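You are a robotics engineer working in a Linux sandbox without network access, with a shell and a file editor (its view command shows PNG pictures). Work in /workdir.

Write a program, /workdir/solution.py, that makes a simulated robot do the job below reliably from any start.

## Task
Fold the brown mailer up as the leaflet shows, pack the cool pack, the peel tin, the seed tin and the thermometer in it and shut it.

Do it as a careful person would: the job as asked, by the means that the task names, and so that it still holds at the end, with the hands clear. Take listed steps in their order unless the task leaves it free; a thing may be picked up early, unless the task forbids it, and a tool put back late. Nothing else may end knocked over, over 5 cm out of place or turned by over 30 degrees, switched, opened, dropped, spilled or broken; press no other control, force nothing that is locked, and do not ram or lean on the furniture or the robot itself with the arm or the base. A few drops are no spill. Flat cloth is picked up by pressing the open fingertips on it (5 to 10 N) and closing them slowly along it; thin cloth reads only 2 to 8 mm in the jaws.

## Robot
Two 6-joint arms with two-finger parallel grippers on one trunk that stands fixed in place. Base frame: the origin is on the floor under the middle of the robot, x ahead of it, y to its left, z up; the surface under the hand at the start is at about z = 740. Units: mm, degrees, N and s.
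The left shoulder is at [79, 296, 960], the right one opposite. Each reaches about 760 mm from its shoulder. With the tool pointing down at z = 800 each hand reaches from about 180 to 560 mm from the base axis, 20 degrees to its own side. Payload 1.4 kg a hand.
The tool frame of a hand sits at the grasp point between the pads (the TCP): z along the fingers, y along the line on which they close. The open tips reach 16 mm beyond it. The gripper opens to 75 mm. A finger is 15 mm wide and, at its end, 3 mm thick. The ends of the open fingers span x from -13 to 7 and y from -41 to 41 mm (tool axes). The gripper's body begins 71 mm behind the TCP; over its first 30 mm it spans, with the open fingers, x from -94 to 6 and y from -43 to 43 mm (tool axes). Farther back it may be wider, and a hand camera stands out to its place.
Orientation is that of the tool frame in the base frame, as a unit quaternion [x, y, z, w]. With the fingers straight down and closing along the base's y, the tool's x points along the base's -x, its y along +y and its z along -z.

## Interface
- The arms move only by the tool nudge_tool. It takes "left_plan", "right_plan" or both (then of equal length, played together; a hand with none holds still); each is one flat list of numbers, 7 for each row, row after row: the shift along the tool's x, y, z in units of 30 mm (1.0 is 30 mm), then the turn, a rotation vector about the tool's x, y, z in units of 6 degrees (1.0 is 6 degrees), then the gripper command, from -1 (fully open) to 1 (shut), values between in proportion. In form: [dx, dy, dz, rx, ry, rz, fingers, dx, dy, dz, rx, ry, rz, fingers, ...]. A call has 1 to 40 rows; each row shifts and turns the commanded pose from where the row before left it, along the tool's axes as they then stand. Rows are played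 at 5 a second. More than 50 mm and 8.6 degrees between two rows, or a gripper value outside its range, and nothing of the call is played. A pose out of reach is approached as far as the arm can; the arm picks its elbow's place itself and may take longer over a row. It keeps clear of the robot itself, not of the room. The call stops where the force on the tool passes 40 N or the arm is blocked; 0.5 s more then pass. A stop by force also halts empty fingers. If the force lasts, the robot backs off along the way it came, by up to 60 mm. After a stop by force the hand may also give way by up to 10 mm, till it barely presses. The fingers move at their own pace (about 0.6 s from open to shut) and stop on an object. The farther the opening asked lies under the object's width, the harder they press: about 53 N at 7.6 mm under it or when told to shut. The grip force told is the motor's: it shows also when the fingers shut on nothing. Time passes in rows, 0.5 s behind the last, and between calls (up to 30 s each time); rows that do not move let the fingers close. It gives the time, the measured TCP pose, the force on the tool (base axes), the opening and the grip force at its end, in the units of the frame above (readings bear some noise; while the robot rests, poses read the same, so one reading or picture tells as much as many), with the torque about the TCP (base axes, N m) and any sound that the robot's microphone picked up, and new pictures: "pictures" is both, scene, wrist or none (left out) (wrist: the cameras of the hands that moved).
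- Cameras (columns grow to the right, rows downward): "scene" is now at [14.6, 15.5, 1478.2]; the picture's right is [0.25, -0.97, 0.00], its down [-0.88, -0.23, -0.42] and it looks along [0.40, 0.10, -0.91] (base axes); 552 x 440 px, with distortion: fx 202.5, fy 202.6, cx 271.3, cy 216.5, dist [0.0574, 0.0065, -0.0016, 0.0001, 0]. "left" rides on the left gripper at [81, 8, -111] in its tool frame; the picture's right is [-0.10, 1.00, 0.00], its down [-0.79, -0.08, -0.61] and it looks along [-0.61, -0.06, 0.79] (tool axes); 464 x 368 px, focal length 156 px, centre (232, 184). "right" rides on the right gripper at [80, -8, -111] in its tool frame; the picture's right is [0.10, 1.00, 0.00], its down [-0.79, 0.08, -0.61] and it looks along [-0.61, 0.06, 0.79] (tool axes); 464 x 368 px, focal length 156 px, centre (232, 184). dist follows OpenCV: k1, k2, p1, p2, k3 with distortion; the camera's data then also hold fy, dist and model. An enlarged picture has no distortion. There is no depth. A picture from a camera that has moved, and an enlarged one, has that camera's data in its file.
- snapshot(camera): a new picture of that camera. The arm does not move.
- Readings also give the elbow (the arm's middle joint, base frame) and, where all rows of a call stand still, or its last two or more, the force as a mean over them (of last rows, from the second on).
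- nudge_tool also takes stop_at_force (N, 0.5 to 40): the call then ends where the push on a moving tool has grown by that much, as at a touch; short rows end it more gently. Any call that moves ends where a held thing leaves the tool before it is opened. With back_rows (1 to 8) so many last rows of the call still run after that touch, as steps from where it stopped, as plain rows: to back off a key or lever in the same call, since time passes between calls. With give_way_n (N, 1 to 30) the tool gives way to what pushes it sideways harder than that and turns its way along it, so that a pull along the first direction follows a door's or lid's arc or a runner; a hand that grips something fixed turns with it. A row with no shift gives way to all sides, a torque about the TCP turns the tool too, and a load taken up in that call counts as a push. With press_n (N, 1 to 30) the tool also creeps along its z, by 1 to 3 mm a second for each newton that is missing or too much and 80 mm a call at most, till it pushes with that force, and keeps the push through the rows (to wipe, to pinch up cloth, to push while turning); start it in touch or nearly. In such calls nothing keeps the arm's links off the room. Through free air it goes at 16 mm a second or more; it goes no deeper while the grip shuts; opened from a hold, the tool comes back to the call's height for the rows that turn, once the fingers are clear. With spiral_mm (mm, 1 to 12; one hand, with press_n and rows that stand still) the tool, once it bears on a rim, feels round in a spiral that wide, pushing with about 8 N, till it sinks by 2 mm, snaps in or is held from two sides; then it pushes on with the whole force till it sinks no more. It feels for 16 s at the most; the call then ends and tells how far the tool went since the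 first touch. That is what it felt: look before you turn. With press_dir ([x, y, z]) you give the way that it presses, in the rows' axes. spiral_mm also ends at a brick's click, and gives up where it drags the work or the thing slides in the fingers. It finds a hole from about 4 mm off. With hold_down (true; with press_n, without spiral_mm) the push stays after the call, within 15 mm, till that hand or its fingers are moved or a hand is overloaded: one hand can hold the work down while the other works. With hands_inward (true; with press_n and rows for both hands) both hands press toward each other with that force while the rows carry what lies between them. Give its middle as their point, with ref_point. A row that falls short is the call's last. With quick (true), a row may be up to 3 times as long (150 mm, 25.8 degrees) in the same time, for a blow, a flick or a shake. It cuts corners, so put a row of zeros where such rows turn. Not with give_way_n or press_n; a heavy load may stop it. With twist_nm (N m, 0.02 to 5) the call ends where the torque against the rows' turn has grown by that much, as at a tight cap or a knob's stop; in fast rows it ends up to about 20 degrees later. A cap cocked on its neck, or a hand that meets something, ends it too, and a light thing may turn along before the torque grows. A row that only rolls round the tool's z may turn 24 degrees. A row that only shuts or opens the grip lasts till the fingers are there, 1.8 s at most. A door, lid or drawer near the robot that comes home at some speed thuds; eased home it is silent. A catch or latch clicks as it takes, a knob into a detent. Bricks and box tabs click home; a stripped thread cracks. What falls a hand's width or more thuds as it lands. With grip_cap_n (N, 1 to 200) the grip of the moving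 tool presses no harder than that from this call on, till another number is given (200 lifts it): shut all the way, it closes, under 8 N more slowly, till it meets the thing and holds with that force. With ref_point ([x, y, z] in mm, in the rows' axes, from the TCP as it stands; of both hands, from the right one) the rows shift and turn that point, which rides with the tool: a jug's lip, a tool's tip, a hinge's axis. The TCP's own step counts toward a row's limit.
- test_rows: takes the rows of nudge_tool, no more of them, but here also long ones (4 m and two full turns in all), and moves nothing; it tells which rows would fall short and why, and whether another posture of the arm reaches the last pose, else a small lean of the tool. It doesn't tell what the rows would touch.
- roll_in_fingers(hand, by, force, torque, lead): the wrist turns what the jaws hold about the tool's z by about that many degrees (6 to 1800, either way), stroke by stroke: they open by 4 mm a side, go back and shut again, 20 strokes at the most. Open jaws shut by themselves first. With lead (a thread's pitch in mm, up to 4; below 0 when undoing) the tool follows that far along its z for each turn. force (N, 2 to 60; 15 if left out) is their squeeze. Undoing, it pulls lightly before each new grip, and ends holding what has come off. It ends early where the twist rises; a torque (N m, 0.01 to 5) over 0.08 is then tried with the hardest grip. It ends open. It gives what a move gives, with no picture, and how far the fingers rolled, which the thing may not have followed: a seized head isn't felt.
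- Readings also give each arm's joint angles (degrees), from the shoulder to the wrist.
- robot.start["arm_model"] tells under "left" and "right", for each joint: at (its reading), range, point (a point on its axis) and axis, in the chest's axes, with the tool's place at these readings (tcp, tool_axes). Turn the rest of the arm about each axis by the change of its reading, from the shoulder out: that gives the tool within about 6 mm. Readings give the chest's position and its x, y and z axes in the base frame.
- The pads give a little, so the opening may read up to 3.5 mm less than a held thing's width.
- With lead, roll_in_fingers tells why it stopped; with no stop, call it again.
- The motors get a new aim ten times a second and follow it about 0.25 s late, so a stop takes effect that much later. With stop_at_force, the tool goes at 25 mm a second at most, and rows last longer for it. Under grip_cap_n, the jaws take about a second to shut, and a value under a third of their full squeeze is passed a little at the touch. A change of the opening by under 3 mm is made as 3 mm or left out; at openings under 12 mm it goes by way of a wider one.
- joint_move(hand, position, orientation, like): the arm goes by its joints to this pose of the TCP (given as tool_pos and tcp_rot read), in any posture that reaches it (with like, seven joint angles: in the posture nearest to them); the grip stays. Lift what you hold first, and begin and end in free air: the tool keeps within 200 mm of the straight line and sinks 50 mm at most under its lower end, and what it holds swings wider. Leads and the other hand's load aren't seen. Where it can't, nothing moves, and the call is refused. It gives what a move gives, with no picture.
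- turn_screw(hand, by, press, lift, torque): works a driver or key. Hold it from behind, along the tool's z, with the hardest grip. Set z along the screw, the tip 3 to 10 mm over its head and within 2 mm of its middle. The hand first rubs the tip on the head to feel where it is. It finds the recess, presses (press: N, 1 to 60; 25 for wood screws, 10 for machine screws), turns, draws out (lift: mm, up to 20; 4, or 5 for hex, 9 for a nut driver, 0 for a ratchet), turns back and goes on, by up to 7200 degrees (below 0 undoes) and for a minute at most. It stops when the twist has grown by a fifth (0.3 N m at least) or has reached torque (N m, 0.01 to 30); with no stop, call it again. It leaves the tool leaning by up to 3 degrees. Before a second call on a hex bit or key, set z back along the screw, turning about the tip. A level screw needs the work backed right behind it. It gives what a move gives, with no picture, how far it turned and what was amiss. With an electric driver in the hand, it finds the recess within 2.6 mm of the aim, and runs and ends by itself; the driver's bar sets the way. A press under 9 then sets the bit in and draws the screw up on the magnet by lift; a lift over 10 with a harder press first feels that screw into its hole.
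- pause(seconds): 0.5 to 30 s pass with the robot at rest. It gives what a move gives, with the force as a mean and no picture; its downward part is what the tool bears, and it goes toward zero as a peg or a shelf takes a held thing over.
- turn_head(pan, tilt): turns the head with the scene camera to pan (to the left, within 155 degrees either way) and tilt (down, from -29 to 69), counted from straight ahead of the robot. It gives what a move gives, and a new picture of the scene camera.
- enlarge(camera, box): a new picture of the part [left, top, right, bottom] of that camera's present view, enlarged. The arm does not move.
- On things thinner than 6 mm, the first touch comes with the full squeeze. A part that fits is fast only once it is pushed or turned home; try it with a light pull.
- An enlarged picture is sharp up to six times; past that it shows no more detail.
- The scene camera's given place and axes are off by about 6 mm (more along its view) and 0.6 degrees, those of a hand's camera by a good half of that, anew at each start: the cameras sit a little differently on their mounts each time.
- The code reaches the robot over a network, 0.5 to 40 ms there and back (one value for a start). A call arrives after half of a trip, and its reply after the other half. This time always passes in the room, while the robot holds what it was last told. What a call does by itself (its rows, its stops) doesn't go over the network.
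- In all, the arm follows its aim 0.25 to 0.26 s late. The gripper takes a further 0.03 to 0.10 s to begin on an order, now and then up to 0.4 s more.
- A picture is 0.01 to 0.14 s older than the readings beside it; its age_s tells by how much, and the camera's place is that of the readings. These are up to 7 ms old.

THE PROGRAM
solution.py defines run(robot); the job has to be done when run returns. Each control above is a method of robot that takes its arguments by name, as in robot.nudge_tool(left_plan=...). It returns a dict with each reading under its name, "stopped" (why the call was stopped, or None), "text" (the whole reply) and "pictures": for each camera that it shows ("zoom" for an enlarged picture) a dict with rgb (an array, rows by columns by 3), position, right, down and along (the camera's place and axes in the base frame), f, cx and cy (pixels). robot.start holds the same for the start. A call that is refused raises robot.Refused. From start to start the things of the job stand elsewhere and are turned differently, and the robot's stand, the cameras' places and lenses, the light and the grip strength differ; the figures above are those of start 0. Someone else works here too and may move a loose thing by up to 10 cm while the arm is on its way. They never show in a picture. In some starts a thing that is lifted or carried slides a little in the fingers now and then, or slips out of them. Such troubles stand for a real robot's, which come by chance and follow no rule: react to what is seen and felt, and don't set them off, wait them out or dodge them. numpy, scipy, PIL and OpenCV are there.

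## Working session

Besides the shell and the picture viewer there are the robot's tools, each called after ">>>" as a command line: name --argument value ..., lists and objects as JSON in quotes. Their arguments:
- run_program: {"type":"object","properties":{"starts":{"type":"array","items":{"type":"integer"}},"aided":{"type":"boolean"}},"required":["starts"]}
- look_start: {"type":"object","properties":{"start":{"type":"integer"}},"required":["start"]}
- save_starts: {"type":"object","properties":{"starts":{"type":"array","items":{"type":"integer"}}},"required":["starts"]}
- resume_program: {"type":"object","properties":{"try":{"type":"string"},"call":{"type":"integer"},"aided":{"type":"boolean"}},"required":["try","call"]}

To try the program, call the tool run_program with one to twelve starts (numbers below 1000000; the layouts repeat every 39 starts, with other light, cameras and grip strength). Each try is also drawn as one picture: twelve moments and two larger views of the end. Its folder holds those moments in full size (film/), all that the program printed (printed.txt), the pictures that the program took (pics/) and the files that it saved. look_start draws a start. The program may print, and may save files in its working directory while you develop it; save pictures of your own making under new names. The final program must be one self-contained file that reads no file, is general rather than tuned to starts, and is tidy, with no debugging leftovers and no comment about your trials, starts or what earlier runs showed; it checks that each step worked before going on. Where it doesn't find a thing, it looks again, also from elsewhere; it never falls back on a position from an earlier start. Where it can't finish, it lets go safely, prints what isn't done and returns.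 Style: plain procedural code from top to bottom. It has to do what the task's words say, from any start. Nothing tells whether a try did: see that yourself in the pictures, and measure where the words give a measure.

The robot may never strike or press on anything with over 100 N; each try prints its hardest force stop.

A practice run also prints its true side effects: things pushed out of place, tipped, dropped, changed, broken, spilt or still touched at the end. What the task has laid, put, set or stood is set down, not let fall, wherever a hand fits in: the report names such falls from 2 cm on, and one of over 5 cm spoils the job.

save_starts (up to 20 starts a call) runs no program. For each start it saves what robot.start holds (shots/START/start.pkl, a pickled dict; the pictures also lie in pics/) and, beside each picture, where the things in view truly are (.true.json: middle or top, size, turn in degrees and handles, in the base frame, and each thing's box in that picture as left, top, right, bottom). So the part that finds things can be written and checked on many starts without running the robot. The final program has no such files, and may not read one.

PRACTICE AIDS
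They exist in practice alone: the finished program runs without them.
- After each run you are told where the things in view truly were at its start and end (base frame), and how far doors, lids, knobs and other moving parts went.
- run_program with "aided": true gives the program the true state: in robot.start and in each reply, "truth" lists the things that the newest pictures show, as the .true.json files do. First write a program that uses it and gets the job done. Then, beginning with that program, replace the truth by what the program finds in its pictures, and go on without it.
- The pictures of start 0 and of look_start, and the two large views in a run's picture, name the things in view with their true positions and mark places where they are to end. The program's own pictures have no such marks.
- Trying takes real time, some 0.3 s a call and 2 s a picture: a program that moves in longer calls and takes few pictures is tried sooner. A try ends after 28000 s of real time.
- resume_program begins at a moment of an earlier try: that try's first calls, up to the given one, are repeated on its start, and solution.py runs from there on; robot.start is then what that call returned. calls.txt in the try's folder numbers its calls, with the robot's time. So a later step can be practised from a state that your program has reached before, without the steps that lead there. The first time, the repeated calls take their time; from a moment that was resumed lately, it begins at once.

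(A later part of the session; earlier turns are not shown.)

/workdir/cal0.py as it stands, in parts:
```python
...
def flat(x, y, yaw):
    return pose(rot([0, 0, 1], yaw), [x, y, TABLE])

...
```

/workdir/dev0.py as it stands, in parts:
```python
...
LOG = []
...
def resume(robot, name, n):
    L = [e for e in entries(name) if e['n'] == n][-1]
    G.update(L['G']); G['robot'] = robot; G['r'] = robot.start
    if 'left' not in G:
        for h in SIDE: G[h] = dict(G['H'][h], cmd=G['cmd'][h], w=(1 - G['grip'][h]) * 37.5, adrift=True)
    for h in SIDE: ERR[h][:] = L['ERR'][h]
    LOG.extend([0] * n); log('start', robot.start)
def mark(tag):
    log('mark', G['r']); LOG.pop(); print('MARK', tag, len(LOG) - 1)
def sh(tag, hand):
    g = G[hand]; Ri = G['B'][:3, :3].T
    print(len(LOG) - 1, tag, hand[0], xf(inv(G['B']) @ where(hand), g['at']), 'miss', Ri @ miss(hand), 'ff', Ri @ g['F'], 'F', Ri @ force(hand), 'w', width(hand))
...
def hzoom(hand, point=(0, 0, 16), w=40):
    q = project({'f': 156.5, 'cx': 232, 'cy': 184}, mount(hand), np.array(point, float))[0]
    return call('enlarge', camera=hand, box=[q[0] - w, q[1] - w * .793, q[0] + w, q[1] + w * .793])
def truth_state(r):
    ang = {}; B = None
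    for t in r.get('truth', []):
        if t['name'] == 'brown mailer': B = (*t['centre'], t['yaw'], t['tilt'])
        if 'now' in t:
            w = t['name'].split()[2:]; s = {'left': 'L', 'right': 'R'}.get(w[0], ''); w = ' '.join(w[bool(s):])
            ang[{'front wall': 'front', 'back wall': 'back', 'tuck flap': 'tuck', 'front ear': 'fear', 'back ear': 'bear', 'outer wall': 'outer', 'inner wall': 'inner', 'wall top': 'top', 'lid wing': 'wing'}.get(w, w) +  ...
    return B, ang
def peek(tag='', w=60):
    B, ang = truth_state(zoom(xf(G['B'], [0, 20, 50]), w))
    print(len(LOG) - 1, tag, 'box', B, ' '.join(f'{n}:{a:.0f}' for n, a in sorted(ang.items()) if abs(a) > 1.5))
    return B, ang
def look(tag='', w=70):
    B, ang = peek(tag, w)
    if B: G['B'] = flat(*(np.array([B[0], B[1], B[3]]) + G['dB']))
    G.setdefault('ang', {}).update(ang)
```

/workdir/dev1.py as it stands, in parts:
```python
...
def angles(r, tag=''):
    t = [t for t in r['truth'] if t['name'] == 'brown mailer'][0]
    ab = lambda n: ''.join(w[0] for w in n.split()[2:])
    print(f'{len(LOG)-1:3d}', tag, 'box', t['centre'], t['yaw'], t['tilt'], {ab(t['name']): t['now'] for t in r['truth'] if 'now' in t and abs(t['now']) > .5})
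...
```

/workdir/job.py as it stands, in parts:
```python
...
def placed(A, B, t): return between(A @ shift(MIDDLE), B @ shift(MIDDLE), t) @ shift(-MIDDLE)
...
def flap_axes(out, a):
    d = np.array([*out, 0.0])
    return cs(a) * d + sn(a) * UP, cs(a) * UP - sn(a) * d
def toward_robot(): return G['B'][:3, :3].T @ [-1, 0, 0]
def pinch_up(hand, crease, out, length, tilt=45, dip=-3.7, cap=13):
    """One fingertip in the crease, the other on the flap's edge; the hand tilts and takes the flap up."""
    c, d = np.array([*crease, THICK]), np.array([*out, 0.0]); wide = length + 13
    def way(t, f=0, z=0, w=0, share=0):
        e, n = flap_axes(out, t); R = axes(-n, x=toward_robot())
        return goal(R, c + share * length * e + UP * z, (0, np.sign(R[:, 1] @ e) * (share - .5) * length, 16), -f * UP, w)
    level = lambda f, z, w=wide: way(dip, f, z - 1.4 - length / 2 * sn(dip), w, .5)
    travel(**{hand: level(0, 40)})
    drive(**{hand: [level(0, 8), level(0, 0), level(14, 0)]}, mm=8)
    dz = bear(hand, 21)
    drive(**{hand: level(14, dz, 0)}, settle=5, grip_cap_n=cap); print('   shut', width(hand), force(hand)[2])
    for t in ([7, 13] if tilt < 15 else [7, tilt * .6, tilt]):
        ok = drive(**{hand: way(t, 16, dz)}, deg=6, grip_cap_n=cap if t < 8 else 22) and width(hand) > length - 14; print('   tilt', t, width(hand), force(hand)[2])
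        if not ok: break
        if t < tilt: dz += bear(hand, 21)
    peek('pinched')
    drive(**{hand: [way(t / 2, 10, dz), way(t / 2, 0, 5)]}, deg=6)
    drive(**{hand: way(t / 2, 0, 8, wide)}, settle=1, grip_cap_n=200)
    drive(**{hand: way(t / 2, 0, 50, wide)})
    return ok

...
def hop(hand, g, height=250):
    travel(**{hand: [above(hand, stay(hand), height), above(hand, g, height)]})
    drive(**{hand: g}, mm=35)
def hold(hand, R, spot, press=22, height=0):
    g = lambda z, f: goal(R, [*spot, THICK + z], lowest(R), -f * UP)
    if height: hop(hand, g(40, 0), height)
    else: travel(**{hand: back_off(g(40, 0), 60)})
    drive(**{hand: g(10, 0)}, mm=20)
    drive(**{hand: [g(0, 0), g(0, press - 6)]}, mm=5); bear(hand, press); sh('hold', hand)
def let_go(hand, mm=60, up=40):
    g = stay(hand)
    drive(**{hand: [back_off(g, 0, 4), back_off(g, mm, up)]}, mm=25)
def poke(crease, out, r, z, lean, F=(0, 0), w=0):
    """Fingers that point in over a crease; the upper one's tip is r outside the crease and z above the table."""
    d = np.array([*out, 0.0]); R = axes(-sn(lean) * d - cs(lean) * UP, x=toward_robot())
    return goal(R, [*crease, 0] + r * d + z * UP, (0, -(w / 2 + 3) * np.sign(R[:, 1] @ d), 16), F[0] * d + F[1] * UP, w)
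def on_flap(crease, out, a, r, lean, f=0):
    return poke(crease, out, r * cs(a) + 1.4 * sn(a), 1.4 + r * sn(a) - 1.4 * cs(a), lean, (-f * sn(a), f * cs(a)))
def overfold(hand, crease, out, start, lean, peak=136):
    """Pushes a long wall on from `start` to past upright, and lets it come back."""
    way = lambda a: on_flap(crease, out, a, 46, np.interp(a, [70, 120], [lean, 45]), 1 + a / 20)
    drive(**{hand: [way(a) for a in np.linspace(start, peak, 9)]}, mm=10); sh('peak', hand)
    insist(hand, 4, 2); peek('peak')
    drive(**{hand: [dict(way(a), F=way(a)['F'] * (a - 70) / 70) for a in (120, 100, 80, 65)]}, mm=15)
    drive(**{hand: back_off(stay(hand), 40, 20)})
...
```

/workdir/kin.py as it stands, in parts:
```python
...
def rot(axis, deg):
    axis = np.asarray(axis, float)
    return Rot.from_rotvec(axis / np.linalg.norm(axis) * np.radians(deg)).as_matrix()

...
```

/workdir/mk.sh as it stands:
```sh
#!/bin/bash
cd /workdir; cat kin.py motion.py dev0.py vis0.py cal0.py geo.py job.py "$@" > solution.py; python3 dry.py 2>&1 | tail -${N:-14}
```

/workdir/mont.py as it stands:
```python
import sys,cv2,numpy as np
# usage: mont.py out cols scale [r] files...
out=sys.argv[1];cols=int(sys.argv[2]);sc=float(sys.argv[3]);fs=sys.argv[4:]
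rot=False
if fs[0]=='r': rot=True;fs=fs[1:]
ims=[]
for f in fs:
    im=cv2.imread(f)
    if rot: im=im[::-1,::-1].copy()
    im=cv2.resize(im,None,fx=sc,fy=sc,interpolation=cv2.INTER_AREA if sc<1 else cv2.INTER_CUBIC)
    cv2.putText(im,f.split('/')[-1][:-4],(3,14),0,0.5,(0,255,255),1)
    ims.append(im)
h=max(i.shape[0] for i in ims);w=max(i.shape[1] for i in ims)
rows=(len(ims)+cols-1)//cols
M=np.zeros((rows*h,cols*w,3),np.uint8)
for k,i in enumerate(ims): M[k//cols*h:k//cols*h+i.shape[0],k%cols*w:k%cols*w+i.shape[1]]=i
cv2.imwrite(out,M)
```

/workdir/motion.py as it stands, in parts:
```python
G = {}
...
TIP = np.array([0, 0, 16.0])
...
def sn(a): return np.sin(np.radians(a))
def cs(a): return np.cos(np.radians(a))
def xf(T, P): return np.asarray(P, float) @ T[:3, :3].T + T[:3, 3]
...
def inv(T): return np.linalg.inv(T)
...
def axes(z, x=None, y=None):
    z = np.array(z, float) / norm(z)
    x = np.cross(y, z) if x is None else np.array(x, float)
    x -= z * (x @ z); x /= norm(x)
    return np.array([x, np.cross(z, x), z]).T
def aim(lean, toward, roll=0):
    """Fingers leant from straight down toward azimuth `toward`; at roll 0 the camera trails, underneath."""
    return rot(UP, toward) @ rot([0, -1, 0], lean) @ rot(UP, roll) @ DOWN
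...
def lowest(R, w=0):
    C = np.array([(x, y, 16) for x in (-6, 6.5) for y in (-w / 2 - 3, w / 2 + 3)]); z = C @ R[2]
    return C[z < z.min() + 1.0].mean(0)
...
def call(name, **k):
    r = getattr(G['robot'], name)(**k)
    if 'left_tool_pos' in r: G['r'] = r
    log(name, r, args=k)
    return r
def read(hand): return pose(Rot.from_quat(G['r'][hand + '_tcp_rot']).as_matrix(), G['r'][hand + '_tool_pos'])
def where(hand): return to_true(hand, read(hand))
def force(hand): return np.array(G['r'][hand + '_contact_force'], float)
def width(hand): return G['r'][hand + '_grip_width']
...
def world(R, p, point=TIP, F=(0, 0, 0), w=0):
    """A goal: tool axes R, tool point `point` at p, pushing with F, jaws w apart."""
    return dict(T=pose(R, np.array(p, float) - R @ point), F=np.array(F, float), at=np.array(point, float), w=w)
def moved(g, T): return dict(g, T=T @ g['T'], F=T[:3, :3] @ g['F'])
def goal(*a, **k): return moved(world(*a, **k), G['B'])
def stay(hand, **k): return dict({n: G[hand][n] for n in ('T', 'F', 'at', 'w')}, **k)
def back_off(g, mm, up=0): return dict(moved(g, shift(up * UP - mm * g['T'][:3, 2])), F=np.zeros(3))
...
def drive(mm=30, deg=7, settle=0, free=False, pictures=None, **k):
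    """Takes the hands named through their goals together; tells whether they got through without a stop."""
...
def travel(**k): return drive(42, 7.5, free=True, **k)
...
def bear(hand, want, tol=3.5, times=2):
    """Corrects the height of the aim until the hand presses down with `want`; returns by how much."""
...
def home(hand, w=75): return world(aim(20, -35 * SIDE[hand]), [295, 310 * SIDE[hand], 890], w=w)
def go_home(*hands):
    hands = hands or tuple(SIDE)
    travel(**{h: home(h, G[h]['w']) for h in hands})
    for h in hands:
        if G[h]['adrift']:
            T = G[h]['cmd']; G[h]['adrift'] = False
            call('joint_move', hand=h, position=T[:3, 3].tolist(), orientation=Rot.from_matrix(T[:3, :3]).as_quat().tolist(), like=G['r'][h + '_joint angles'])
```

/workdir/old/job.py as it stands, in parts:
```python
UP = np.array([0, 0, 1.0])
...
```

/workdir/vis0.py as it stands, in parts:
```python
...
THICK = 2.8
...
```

```bash
cd /workdir && python3 - <<'E'
s=open('job.py').read()
s=s.replace("tilt=45, dip=-3.7, cap=13):","tilt=40, dip=-3.7, cap=13, lean=0):")
s=s.replace("R = axes(-n, x=toward_robot())\n        return goal(R, c + share","R = axes(-n, x=toward_robot()) @ rot([0, -1, 0], lean)\n        return goal(R, c + share")
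s=s.replace("(share - .5) * length, 16), -f * UP, w)","(share - .5) * length, 16), -f * UP, w)").replace("(0, np.sign(R[:, 1] @ e)","(min(lean, 6), np.sign(R[:, 1] @ e)")
s=s.replace("    peek('pinched')\n","    if ok: call('pause', seconds=3)\n    peek('pinched')\n")
a=s.index("def overfold"); 
s=s[:a]+'''def overfold(hand, crease, out, angles, leans):
    """Pushes a long wall over past upright, holds it there till the crease has set, and lets it come back."""
    way = lambda a, f: on_flap(crease, out, a, 50 - a / 25, np.interp(a, angles, leans), f)
    drive(**{hand: [way(a, 1 + a / 25) for a in np.linspace(angles[0], 136, 9)] + [way(143, 13)]}, mm=10); sh('peak', hand)
    call('pause', seconds=7); peek('peak')
    drive(**{hand: [way(a, f) for a, f in ((125, 3), (100, 1), (80, 0), (70, 0))]}, mm=15)
    drive(**{hand: back_off(stay(hand), 40, 20)})
def fold_back(holder, hand):
    c, out = (0, 56.5), (0, 1)
    hold(holder, axes([0, sn(28), -cs(28)], x=toward_robot()), (0, -25))
    travel(**{hand: poke(c, out, 250, 50, 57)})
    drive(**{hand: [poke(c, out, 234, 10, 57), poke(c, out, 202, 10, 57), poke(c, out, 198, 25, 68)]}, mm=10)
    drive(**{hand: [on_flap(c, out, a, r, 80) for a, r in ((16, 198), (33, 198), (52, 198), (35, 195), (33, 150), (32, 110))]}, mm=20)
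    drive(**{hand: [on_flap(c, out, a, 105 + a / 6, 80, 2) for a in (45, 60, 70, 80)]}, mm=20); peek('up')
    drive(**{hand: [on_flap(c, out, a, 112, 80) for a in (60, 40)] + [poke(c, out, 90, 24, 68)]}, mm=25)
    drive(**{hand: [poke(c, out, 43, 22, 68)]}, mm=12)
    overfold(hand, c, out, [35, 50, 80, 130], [68, 76, 76, 55])
    let_go(holder)
def fold_front(holder, hand):
    c, out = (0, -56.5), (0, -1)
    travel(**{hand: poke(c, out, 85, 50, 50)})
    hold(holder, aim(10, 0, 0) if toward_robot()[0] < 0 else aim(10, 180, 0), (0, 18), height=250)
    drive(**{hand: [poke(c, out, 70, 10, 50), poke(c, out, 46, 10, 50)]}, mm=10); sh('under', hand); peek('under')
    overfold(hand, c, out, [20, 140], [50, 48])
    let_go(holder, 40, 40); hop(holder, home(holder))
def carry_box(hand, B):
    """Takes the front wall between the fingers and draws the mailer over the table."""
    A = G['B']; R = axes(-UP, x=toward_robot() * [1, 0, 0])
    g = lambda t, z, w: moved(world(R, [0, -57, z], w=w), placed(A, B, t))
    travel(**{hand: g(0, 100, 45)})
    drive(**{hand: g(0, 25, 45)}, mm=20)
    drive(**{hand: g(0, 25, 0)}, settle=3); print('   grip', width(hand))
    drive(**{hand: [g(t, 27, 0) for t in np.linspace(0, 1, 8)]}, mm=20, deg=5, settle=1)
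    drive(**{hand: [g(1, 25, 0), g(1, 25, 45)]}, settle=2)
    drive(**{hand: g(1, 100, 45)}); G['B'] = B
def side_hand(s): return 'right' if s > 0 else 'left'
def hold_base(s):
    """The other hand holds the floor of the mailer down for work on side s."""
    R = rot([0, 1, 0], -10 * s) @ axes([0, sn(18), -cs(18)], x=[0, -1, 0])
    g = lambda z, f: goal(R, [-35 * s, -5, THICK + z], lowest(R), -f * UP); hand = side_hand(-s)
    travel(**{hand: g(110, 0)})
    drive(**{hand: g(10, 0)}, mm=20)
    drive(**{hand: [g(0, 0), g(0, 14)]}, mm=5); bear(hand, 20); sh('hold', hand)
def fold_ear(s, e, peak=157):
    hand = side_hand(s)
    def way(a, r=35, f=0, z=20, off=0):
        d, n = np.array([s * cs(a), -e * sn(a), 0]), np.array([s * sn(a), e * cs(a), 0])
        yaw = np.interp(a, [30, peak], [8, 35] if e > 0 else [0, 12])
        R = axes([-s * sn(57) * cs(yaw), sn(57) * sn(yaw), -cs(57)], x=[0, -1, 0])
        return goal(R, [90 * s, 57.5 * e, z] + r * d + (7 + off) * n, TIP, -f * n)
    travel(**{hand: way(0, 80, 0, 45, 12)})
    drive(**{hand: [way(0, 60, 0, 20, 12), way(0, 35, 0, 20, 12)] + [way(a, f=.5 + a / 70) for a in np.linspace(0, peak, 10)]}, mm=12); sh('ear', hand)
    call('pause', seconds=6); peek('peak')
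    drive(**{hand: [way(a) for a in (130, 100, 75)] + [way(75, off=25, z=30), way(75, off=60, z=55)]}, mm=20); peek('rel')
'''
open('job.py','w').write(s)
E
cat > e9.py <<'E'
def run(robot):
    resume(robot,'031',57)
    pinch_up('right',(-30,-56.5),(0,-1),58);look();go_home('right')
    pinch_up('left',(0,224),(0,1),52.5);look();mark('tuck')
    fold_back('right','left');look();mark('back')
    fold_front('left','right');look();mark('front')
    carry_box('right',flat(365,0,-90));look();go_home();mark('turned')
    hold_base(1)
    fold_ear(1,1);fold_ear(1,-1);look();mark('earsR')
E
./mk.sh e9.py
```

```text
!! 92 {'leftlow': (5, 'body')}
!! 119 {'right': (-19, [46.0, 32.0, 111.0, 36.0, 88.0, 137.0])}
!! 120 {'right': (-19, [46.0, 32.0, 112.0, 35.0, 88.0, 137.0])}
!! 121 {'right': (-19, [46.0, 23.0, 105.0, 51.0, 88.0, 137.0])}
!! 123 {'right': (-14, [44.0, 22.0, 106.0, 50.0, 87.0, 132.0])}
dry run ok, calls 139
```

```bash
cd /workdir && python3 - <<'E'
s=open('job.py').read()
s=s.replace("A = G['B']; R = axes(-UP, x=toward_robot() * [1, 0, 0])","A = G['B']; R = axes(-UP, x=toward_robot() * [1, 0, 0]) @ rot([0, -1, 0], 18)")
s=s.replace("    travel(**{hand: g(0, 100, 45)})\n","    hop(hand, g(0, 90, 45))\n")
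s=s.replace("    let_go(holder, 40, 40); hop(holder, home(holder))","    let_go(holder, 40, 40)")
open('job.py','w').write(s)
E
sed -i "s/carry_box('right'/go_home('right');carry_box('left'/" e9.py; ./mk.sh e9.py
```

```text
!! 92 {'leftlow': (5, 'body')}
dry run ok, calls 139
```

>>> resume_program --try "031_start24" --call 57 --aided true

```text
start 24: the program ran to its end; ended at 252 s after 84 calls; force stops 0; side effects: post box lid is still touched; picture: runs/041_start24/film.png
truly, at the start (base frame, mm): brown mailer middle [415.0, -8.0, 741.0], turned -72.0 degrees; cool pack middle [483.0, 480.0, 749.0], turned -146.0 degrees; brown mailer inside top [419.0, -6.0, 743.0], turned -72.0 degrees; peel tin middle [507.0, 230.0, 749.0], turned -20.0 degrees; seed tin middle [605.0, -152.0, 749.0], turned -138.0 degrees; thermometer middle [508.0, -346.0, 748.0], turned -20.0 degrees; brown mailer right front ear middle [372.0, -143.0, 741.0], turned to -0.0 degrees (shut 90.0, open 0.0); brown mailer left inner wall middle [357.0, 170.0, 741.0], turned to 0.0 degrees (shut 90.0, open 0.0); brown mailer right inner wall middle [474.0, -185.0, 741.0], turned to 0.0 degrees (shut 90.0, open 0.0); brown mailer right wall top middle [464.0, -155.0, 741.0], turned to 0.0 degrees (shut 90.0, open 0.0); brown mailer left wall top middle [367.0, 139.0, 741.0], turned to 0.0 degrees (shut 90.0, open 0.0); brown mailer right outer wall middle [454.0, -124.0, 741.0], turned to -0.0 degrees (shut 90.0, open 0.0)
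truly, at the end (base frame, mm): brown mailer middle [340.0, -53.0, 741.0], turned -7.0 degrees; cool pack middle [483.0, 480.0, 749.0], turned -146.0 degrees; brown mailer inside top [341.0, -49.0, 743.0], turned -7.0 degrees; peel tin middle [488.0, 257.0, 749.0], turned -55.0 degrees; seed tin middle [605.0, -152.0, 749.0], turned -138.0 degrees; thermometer middle [508.0, -346.0, 748.0], turned -20.0 degrees; brown mailer lid middle [345.0, -16.0, 853.0], turned to -3.2 degrees (shut 90.0, open 0.0); brown mailer tuck flap middle [343.0, -34.0, 930.0], turned to 17.3 degrees (shut 90.0, open 0.0); brown mailer left lid wing middle [242.0, -3.0, 854.0], turned to 0.3 degrees (shut 90.0, open 0.0); brown mailer back wall middle [347.0, -3.0, 770.0], turned to 101.1 degrees (shut 90.0, open 0.0); brown mailer right lid wing middle [447.0, -29.0, 854.0], turned to 0.5 degrees (shut 90.0, open 0.0); brown mailer left back ear middle [233.0, 12.0, 769.0], turned to -0.8 degrees (shut 90.0, open 0.0); brown mailer right front ear middle [443.0, -152.0, 742.0], turned to 0.3 degrees (shut 90.0, open 0.0); brown mailer front wall middle [329.0, -138.0, 742.0], turned to 0.1 degrees (shut 90.0, open 0.0); brown mailer right back ear middle [461.0, -17.0, 769.0], turned to -0.8 degrees (shut 90.0, open 0.0); brown mailer left outer wall middle [219.0, -38.0, 741.0], turned to -0.9 degrees (shut 90.0, open 0.0)
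truly, parts that move: brown mailer right front ear turns from 90 (shut) to 0 (open) degrees: -0 at the start, -0 to 0.4 on the way, 0.3 at the end; brown mailer left inner wall turns from 90 (shut) to 0 (open) degrees: 0 at the start, 0 to 0.2 on the way, 0.2 at the end; brown mailer right inner wall turns from 90 (shut) to 0 (open) degrees: 0 at the start, 0 to 0 on the way, 0 at the end; brown mailer right wall top turns from 90 (shut) to 0 (open) degrees: 0 at the start, 0 to 0.2 on the way, 0.1 at the end; brown mailer left wall top turns from 90 (shut) to 0 (open) degrees: 0 at the start, -0.2 to 0 on the way, -0.2 at the end; brown mailer right outer wall turns from 90 (shut) to 0 (open) degrees: -0 at the start, -0 to 0.1 on the way, 0 at the end; brown mailer tuck flap turns from 90 (shut) to 0 (open) degrees: 0.4 at the start, 0.4 to 45.1 on the way, 17.3 at the end; brown mailer front wall turns from 90 (shut) to 0 (open) degrees: 0 at the start, 0 to 0.2 on the way, 0.1 at the end
.8,  95.2,  13.8, 125.4,  69. , -75.8]), np.float64(-60.14093767194231)) -60.14093767194231
UNREACHABLE 136 right [ 467.6 -113.1  768.7] (array([ 21.4,  95.1,  13.8, 124.9,  67.2, -75.3]), np.float64(-58.63616680485882)) -58.63616680485882
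UNREACHABLE 136 right [ 459.8 -105.9  768.7] (array([ 22. ,  95. ,  13.8, 124.4,  65.4, -74.8]), np.float64(-55.50672628589655)) -55.50672628589655
UNREACHABLE 136 right [ 450.1 -101.4  768.7] (array([ 22.3,  95. ,  13.8, 123.9,  63.8, -74.3]), np.float64(-50.94955700293934)) -50.94955700293934
UNREACHABLE 136 right [ 439.3 -100.   768.7] (array([ 22.5,  95. ,  13.8, 123.3,  62.4, -74. ]), np.float64(-45.2859870321592)) -45.2859870321592
UNREACHABLE 136 right [ 428.5 -101.9  768.7] (array([ 22.3,  95. ,  13.8, 122.8,  61.2, -73.9]), np.float64(-38.945242192082105)) -38.945242192082105
UNREACHABLE 136 right [ 418.7 -107.   768.7] (array([ 21.9,  95. ,  13.8, 122.4,  60.3, -73.9]), np.float64(-34.41010144193213)) -34.41010144193213
UNREACHABLE 136 right [ 410.7 -114.7  768.7] (array([ 21. ,  95. ,  13.8, 122.1,  59.7, -74.3]), np.float64(-34.10443502303042)) -34.10443502303042
   NOTE 136 right hand out of reach, approached as far as the arm can: row 1 (row 1: joint 4 at its end (1 is at the shoulder); short by 10.0 mm and 3.0 degrees)
136 ear r [  50.9 -105.8  127.6] miss [0. 0. 0.] ff [0. 0. 0.] F [-7.3 -2.5  0. ] w 0.0
138 peak box (340.0, -53.0, 741.0, -7.0, 0) back:101 lid:-3 tuck:17
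UNREACHABLE 139 right [ 423.9 -103.8  768.7] (array([ 22.2,  95. ,  13.8, 122.6,  60.8, -73.9]), np.float64(-35.99020307885502)) -35.99020307885502
UNREACHABLE 139 right [ 442.3 -100.1  768.7] (array([ 22.5,  95. ,  13.8, 123.5,  62.7, -74.1]), np.float64(-46.886908912797026)) -46.886908912797026
UNREACHABLE 139 right [ 457.1 -104.2  768.7] (array([ 22.1,  95. ,  13.8, 124.3,  64.9, -74.6]), np.float64(-54.279905021506465)) -54.279905021506465
UNREACHABLE 139 right [ 480.7 -112.4  778.7] (array([ 20.5,  94. ,  13.8, 125.7,  66.2, -75.7]), np.float64(-63.569719936003935)) -63.569719936003935
UNREACHABLE 139 right [ 513.8 -123.8  803.7] (array([ 18.5,  91.8,  13.8, 128.4,  67.8, -77. ]), np.float64(-76.82520208738362)) -76.82520208738362
   NOTE 139 right hand out of reach, approached as far as the arm can: row 1 (row 1: joint 4 at its end (1 is at the shoulder); short by 14.0 mm and 4.0 degrees)
140 rel box (340.0, -53.0, 741.0, -7.0, 0) back:101 lid:-3 tuck:17
141  box (340.0, -53.0, 741.0, -7.0, 0) back:101 lid:-3 tuck:17
MARK earsR 141
```

```bash
cd /workdir && grep -v UNREACH runs/041_start24/printed.txt | cut -c1-200 | head -40; cd runs/041_start24; ls *.png | head -12
```

```text
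   shut 54.3 19.3
   tilt 7 40.8 14.9
62 pinched box (336.0, -62.0, 742.0, -2.0, 0) 
66  box (336.0, -66.0, 742.0, -2.0, 0) 
   shut 52.8 21.1
   tilt 7 52.5 21.9
   tilt 24.0 48.1 16.2
   tilt 40 47.6 16.0
77 pinched box (336.0, -61.0, 742.0, -2.0, 0) tuck:45
81  box (343.0, -73.0, 742.0, 0.0, 0) tuck:22
MARK tuck 81
85 hold r [ -3.4 -25.8  -0.9] miss [3.4 0.8 1.3] ff [  0.   0. -16.] F [ 1.  -5.8 21.7] w 0.0
90 up box (343.0, -72.0, 741.0, 0.0, 0) back:75 lid:10 tuck:22
93 peak l [-0.7 16.5 36.1] miss [ 0.7  5.5 -6.9] ff [  0.   -7.8 -10.4] F [-0.8 10.3 14.7] w 0.0
95 peak box (343.0, -72.0, 741.0, -1.0, 0) back:139 bearL:-9 bearR:-9 lid:-18
99  box (343.0, -72.0, 741.0, -1.0, 0) back:79 lid:-6 tuck:17
MARK back 99
104 hold l [-0.6 17.8  0.9] miss [0.6 0.2 1.9] ff [  0.   0. -16.] F [ 1.2 -1.4 23. ] w 0.0
105 under r [  -1.4 -101.5   10.6] miss [ 1.4 -1.  -0.6] ff [0. 0. 0.] F [ 1.7 -1.3 -3. ] w 0.0
106 under box (343.0, -72.0, 741.0, -1.0, 0) back:79 lid:-6
107 peak r [ -3.9 -21.6  22.7] miss [ 3.9 -0.4  6.5] ff [  0.    7.8 -10.4] F [-0.1 -0.9  1.9] w 0.0
109 peak box (343.0, -72.0, 741.0, -1.0, 0) back:79 lid:-6
113  box (343.0, -72.0, 741.0, -1.0, 0) back:79 lid:-6 tuck:17
MARK front 113
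   grip 0.0
122  box (340.0, -67.0, 741.0, -4.0, 0) back:69 lid:-5 tuck:18
MARK turned 123
   NOTE 124 left hand out of reach, approached as far as the arm can: row 15 (row 15: joint 6 at its end (1 is at the shoulder); short by 4.0 mm and 1.0 degrees)
   NOTE 125 left hand out of reach, approached as far as the arm can: row 1 (row 1: joint 6 at its end (1 is at the shoulder); short by 18.0 mm and 4.0 degrees)
   NOTE 126 left hand out of reach, approached as far as the arm can: row 1 (row 1: joint 6 at its end (1 is at the shoulder); short by 4.0 mm and 1.0 degrees)
128 hold l [-17.8  65.1 117. ] miss [-3.5 -0.2  1.8] ff [0. 0. 0.] F [-1.1  0.1  1.8] w 0.0
   NOTE 129 right hand out of reach, approached as far as the arm can: row 8 (row 8: joint 4 at its end (1 is at the shoulder); short by 25.0 mm and 7.0 degrees)
   NOTE 130 right hand out of reach, approached as far as the arm can: row 1 (row 1: joint 4 at its end (1 is at the shoulder); short by 8.0 mm and 2.0 degrees)
130 ear r [  51.9 -114.1  139.2] miss [0. 0. 0.] ff [0. 0. 0.] F [-0.8 -1.   2.4] w 0.0
132 peak box (340.0, -53.0, 741.0, -7.0, 0) back:101 lid:-3 tuck:17
   NOTE 133 right hand out of reach, approached as far as the arm can: row 1 (row 1: joint 4 at its end (1 is at the shoulder); short by 9.0 mm and 2.0 degrees)
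134 rel box (340.0, -53.0, 741.0, -7.0, 0) back:101 lid:-3 tuck:17
   NOTE 135 right hand out of reach, approached as far as the arm can: row 1 (row 1: joint 4 at its end (1 is at the shoulder); short by 15.0 mm and 7.0 degrees)
   NOTE 136 right hand out of reach, approached as far as the arm can: row 1 (row 1: joint 4 at its end (1 is at the shoulder); short by 10.0 mm and 3.0 degrees)
136 ear r [  50.9 -105.8  127.6] miss [0. 0. 0.] ff [0. 0. 0.] F [-7.3 -2.5  0. ] w 0.0
L057_zoom.png
L062_zoom.png
L066_zoom.png
L077_zoom.png
L081_zoom.png
L090_zoom.png
L095_zoom.png
L099_zoom.png
L106_zoom.png
L109_zoom.png
L113_zoom.png
L122_zoom.png
```

```bash
cd /workdir && cat > e10.py <<'E'
def run(robot):
    resume(robot,'031',57)
    hand,crease,out,length,dip,cap='right',(-30,-56.5),(0,-1),58,-3.7,13
    c, d = np.array([*crease, THICK]), np.array([*out, 0.0]); wide = length + 13
    def way(t, f=0, z=0, w=0, share=0):
        e, n = flap_axes(out, t); R = axes(-n, x=toward_robot())
        return goal(R, c + share * length * e + UP * z, (0, np.sign(R[:, 1] @ e) * (share - .5) * length, 16), -f * UP, w)
    level = lambda f, z, w=wide: way(dip, f, z - 1.4 - length / 2 * sn(dip), w, .5)
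    def rep(tag):
        T=inv(G['B'])@where(hand); w=width(hand)
        print(tag,len(LOG),'w',w,'A',xf(T,[0,w/2,16]),'B',xf(T,[0,-w/2,16]),'F',force(hand),'tq',np.array(G['r'][hand+'_ft_torque'])*10)
        if 'DRY' not in globals(): print('    ',truth_state(hzoom(hand,(0,-w/2,14),14)))
    travel(**{hand: level(0, 40)})
    drive(**{hand: [level(0, 8), level(0, 0), level(14, 0)]}, mm=8)
    dz = bear(hand, 21);rep('pressed')
    drive(**{hand: level(14, dz, 0)}, settle=5, grip_cap_n=cap);rep('shut')
    for t in (-2,0,2,4,7,12): drive(**{hand: way(t, 16, dz)}, deg=6, grip_cap_n=cap);rep(t)
E
./mk.sh e10.py
```

```text
dry run ok, calls 66
```

>>> resume_program --try "031_start24" --call 57 --aided true

```text
start 24: the program ran to its end; ended at 119 s after 17 calls; force stops 0; side effects: post box front is still touched; picture: runs/042_start24/film.png
truly, at the start (base frame, mm): brown mailer middle [415.0, -8.0, 741.0], turned -72.0 degrees; cool pack middle [483.0, 480.0, 749.0], turned -146.0 degrees; brown mailer inside top [419.0, -6.0, 743.0], turned -72.0 degrees; peel tin middle [507.0, 230.0, 749.0], turned -20.0 degrees; seed tin middle [605.0, -152.0, 749.0], turned -138.0 degrees; thermometer middle [508.0, -346.0, 748.0], turned -20.0 degrees; brown mailer right front ear middle [372.0, -143.0, 741.0], turned to -0.0 degrees (shut 90.0, open 0.0); brown mailer left inner wall middle [357.0, 170.0, 741.0], turned to 0.0 degrees (shut 90.0, open 0.0); brown mailer right inner wall middle [474.0, -185.0, 741.0], turned to 0.0 degrees (shut 90.0, open 0.0); brown mailer right wall top middle [464.0, -155.0, 741.0], turned to 0.0 degrees (shut 90.0, open 0.0); brown mailer left wall top middle [367.0, 139.0, 741.0], turned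 to 0.0 degrees (shut 90.0, open 0.0); brown mailer right outer wall middle [454.0, -124.0, 741.0], turned to -0.0 degrees (shut 90.0, open 0.0)
truly, at the end (base frame, mm): brown mailer middle [336.0, -71.0, 742.0], turned -3.0 degrees; cool pack middle [483.0, 480.0, 749.0], turned -146.0 degrees; brown mailer inside top [336.0, -67.0, 743.0], turned -3.0 degrees; peel tin middle [488.0, 257.0, 749.0], turned -55.0 degrees; seed tin middle [605.0, -152.0, 749.0], turned -138.0 degrees; thermometer middle [508.0, -346.0, 748.0], turned -20.0 degrees; brown mailer front wall middle [331.0, -157.0, 741.0], turned to 0.1 degrees (shut 90.0, open 0.0); brown mailer left front ear middle [217.0, -149.0, 741.0], turned to -0.0 degrees (shut 90.0, open 0.0); brown mailer right front ear middle [446.0, -162.0, 742.0], turned to 0.4 degrees (shut 90.0, open 0.0); brown mailer left outer wall middle [214.0, -64.0, 741.0], turned to -0.4 degrees (shut 90.0, open 0.0); brown mailer right outer wall middle [459.0, -79.0, 742.0], turned to 0.0 degrees (shut 90.0, open 0.0); brown mailer back wall middle [341.0, 14.0, 742.0], turned to -0.0 degrees (shut 90.0, open 0.0); brown mailer left wall top middle [182.0, -62.0, 741.0], turned to -0.2 degrees (shut 90.0, open 0.0); brown mailer right wall top middle [491.0, -81.0, 742.0], turned to 0.1 degrees (shut 90.0, open 0.0); brown mailer left back ear middle [227.0, 20.0, 742.0], turned to 0.4 degrees (shut 90.0, open 0.0); brown mailer right back ear middle [456.0, 6.0, 742.0], turned to 0.6 degrees (shut 90.0, open 0.0)
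truly, parts that move: brown mailer right front ear turns from 90 (shut) to 0 (open) degrees: -0 at the start, -0 to 0.4 on the way, 0.4 at the end; brown mailer left inner wall turns from 90 (shut) to 0 (open) degrees: 0 at the start, 0 to 0.2 on the way, 0.2 at the end; brown mailer right inner wall turns from 90 (shut) to 0 (open) degrees: 0 at the start, 0 to 0 on the way, 0 at the end; brown mailer right wall top turns from 90 (shut) to 0 (open) degrees: 0 at the start, 0 to 0.2 on the way, 0.1 at the end; brown mailer left wall top turns from 90 (shut) to 0 (open) degrees: 0 at the start, -0.2 to 0 on the way, -0.2 at the end; brown mailer right outer wall turns from 90 (shut) to 0 (open) degrees: -0 at the start, -0 to 0.4 on the way, 0 at the end; brown mailer tuck flap turns from 90 (shut) to 0 (open) degrees: 0.4 at the start, 0.4 to 0.4 on the way, 0.4 at the end; brown mailer front wall turns from 90 (shut) to 0 (open) degrees: 0 at the start, 0 to 1.9 on the way, 0.1 at the end
pressed 60 w 70.5 A [-29.7 -51.6   2.5] B [ -34.7 -121.8   -1.3] F [ 0.7  2.7 20.5] tq [-8.5 -0.6  1.3]
     ((336.0, -56.0, 742.0, -3.0, 0), {'front': 0.0, 'fearL': -0.0, 'fearR': 0.4, 'outerL': -0.5, 'outerR': 0.0, 'topL': -0.2, 'back': -0.0, 'topR': 0.2, 'innerL': 0.2, 'bearL': 0.4})
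shut 62 w 44.7 A [-31.2 -66.7   1. ] B [ -33.9 -111.3   -1.2] F [ 1.2 -2.6 19. ] tq [ 0.9 -0.3  1.2]
     ((337.0, -63.0, 742.0, -4.0, 0), {'front': 0.1, 'fearL': -0.0, 'fearR': 0.4, 'outerL': -0.5, 'outerR': 0.4, 'back': -0.0, 'topL': -0.2, 'topR': 0.1, 'innerL': 0.2, 'bearL': 0.4})
-2 64 w 44.2 A [-31.8 -66.6   0.9] B [ -34.  -110.8   -0.4] F [ 4.6 -4.  20.5] tq [5.8 0.6 1.5]
     ((337.0, -63.0, 741.0, -4.0, 0), {'front': 0.6, 'fearL': -0.0, 'fearR': 0.4, 'outerL': -0.5, 'outerR': 0.4, 'back': -0.0, 'topL': -0.2, 'topR': 0.1, 'innerL': 0.2, 'bearL': 0.4})
0 66 w 43.4 A [-31.6 -66.6   1.5] B [ -33.3 -109.9    1.9] F [ 0.3 -4.  18.9] tq [4.7 0.5 3.3]
     ((337.0, -63.0, 741.0, -4.0, 0), {'front': 1.9, 'fearL': -0.0, 'fearR': 0.4, 'outerL': -0.5, 'outerR': 0.4, 'back': -0.0, 'topL': -0.2, 'topR': 0.1, 'innerL': 0.2, 'bearL': 0.4})
2 68 w 29.9 A [-31.3 -68.5   1.7] B [-33.4 -98.3   2.4] F [-0.4 -0.7 15.5] tq [ 1.6 -0.4  0.4]
     ((337.0, -64.0, 742.0, -4.0, 0), {'front': 0.1, 'fearL': -0.0, 'fearR': 0.4, 'outerL': -0.5, 'outerR': 0.3, 'back': -0.0, 'topL': -0.2, 'topR': 0.1, 'bearL': 0.4, 'innerL': 0.2})
4 70 w 18.2 A [-31.7 -71.1   1.7] B [-33.1 -89.2   2.5] F [ 0.   0.2 13.5] tq [1.9 0.3 0.5]
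     ((337.0, -65.0, 742.0, -4.0, 0), {'front': 0.1, 'fearL': -0.0, 'fearR': 0.4, 'outerL': -0.5, 'outerR': 0.2, 'back': -0.0, 'topL': -0.2, 'topR': 0.1, 'bearL': 0.4, 'innerL': 0.2})
7 72 w 2.9 A [-32.  -75.9   2.3] B [-32.2 -78.8   2.6] F [-1.6  1.8 12.3] tq [1.3 0.5 1. ]
     ((336.0, -69.0, 742.0, -4.0, 0), {'front': 0.1, 'fearL': -0.0, 'fearR': 0.4, 'outerL': -0.4, 'outerR': 0.0, 'back': -0.0, 'topL': -0.2, 'topR': 0.1, 'bearL': 0.4, 'bearR': 0.6})
12 74 w 0.0 A [-31.7 -76.9   2.9] B [-31.7 -76.9   2.9] F [-2.   0.7  7.3] tq [0.8 0.3 0.3]
     ((336.0, -71.0, 742.0, -3.0, 0), {'front': 0.1, 'fearL': -0.0, 'fearR': 0.4, 'outerL': -0.4, 'outerR': 0.0, 'back': -0.0, 'topL': -0.2, 'topR': 0.1, 'bearL': 0.4, 'bearR': 0.6})
```

```bash
cd /workdir/runs/042_start24 && python3 ../../mont.py ../../tmp/m.png 3 1 L061_zoom.png L063_zoom.png L065_zoom.png L067_zoom.png L069_zoom.png L071_zoom.png
```

```text
[ WARN:0@0.018] global loadsave.cpp:275 findDecoder imread_('L061_zoom.png'): can't open/read file: check file path/integrity
Traceback (most recent call last):
  File "/workdir/runs/042_start24/../../mont.py", line 10, in <module>
    im=cv2.resize(im,None,fx=sc,fy=sc,interpolation=cv2.INTER_AREA if sc<1 else cv2.INTER_CUBIC)
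cv2.error: OpenCV(4.12.0) /io/opencv/modules/imgproc/src/resize.cpp:4208: error: (-215:Assertion failed) !ssize.empty() in function 'resize'
```

View /workdir/tmp/m.png

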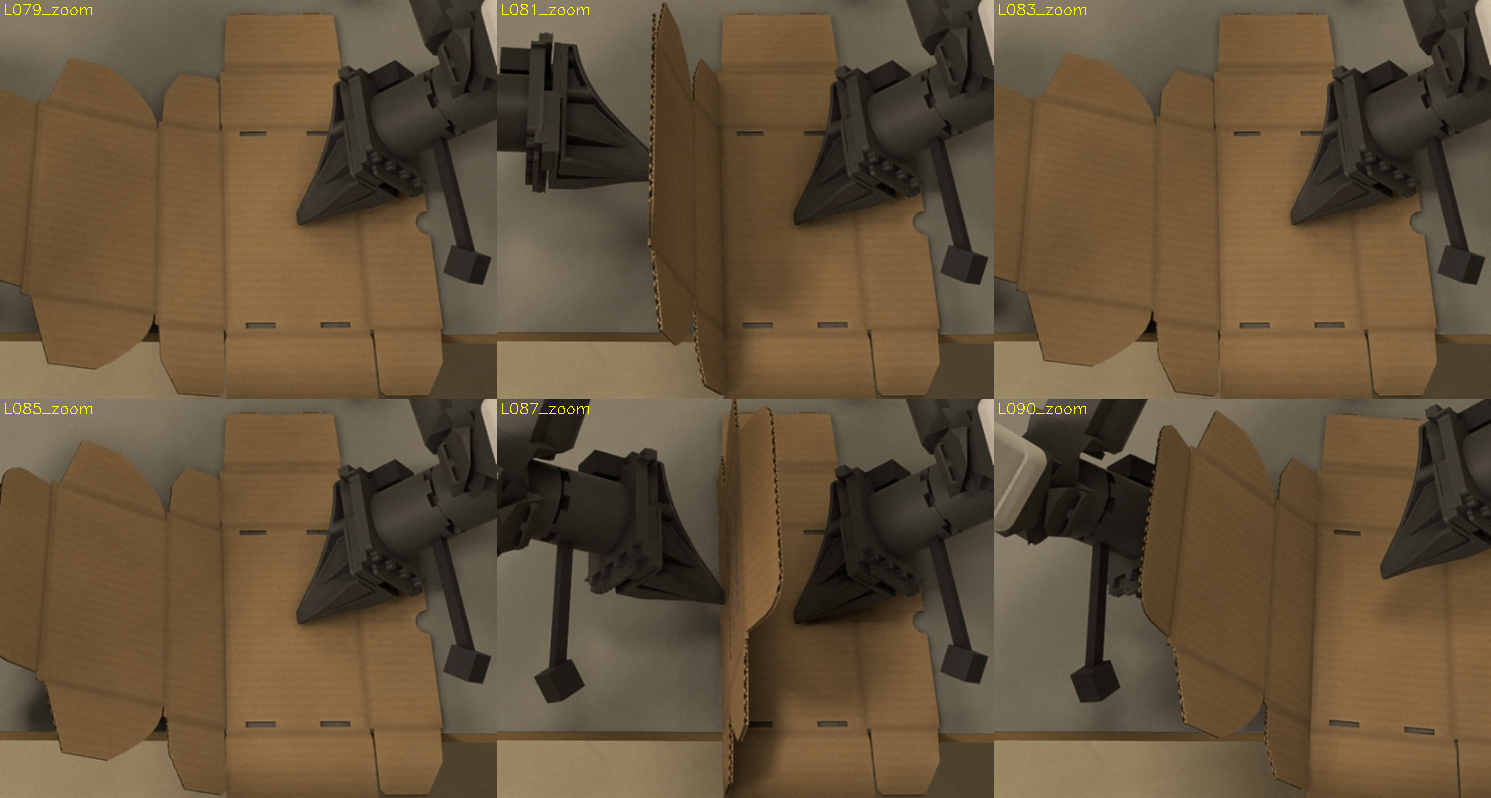

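```bash
cd /workdir/runs/042_start24 && python3 ../../mont.py ../../tmp/m.png 3 1 $(ls L*_zoom.png | sed -n 2,7p)
```

```text
(no output)
```

View /workdir/tmp/m.png

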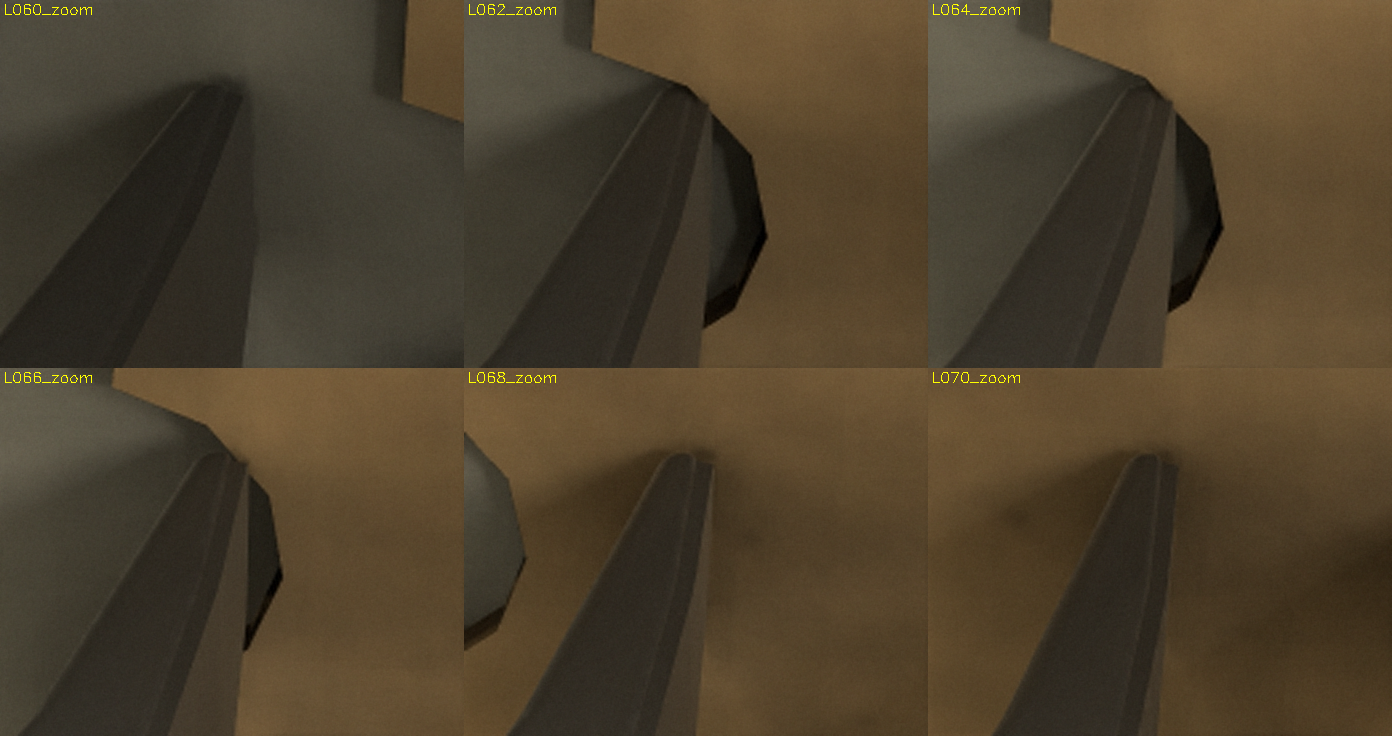

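```bash
cd /workdir
sed -i "s/    resume(robot,'031',57)/    resume(robot,'031',57);look()/; s/(-30,-56.5)/(-35,-56.5)/" e9.py
sed -i "s/axes(\[0, sn(28), -cs(28)\], x=toward_robot()), (0, -25))/axes([0, sn(22), -cs(22)], x=toward_robot()), (0, -22))/" job.py; ./mk.sh e9.py
```

```text
!! 93 {'leftlow': (5, 'body')}
dry run ok, calls 140
```

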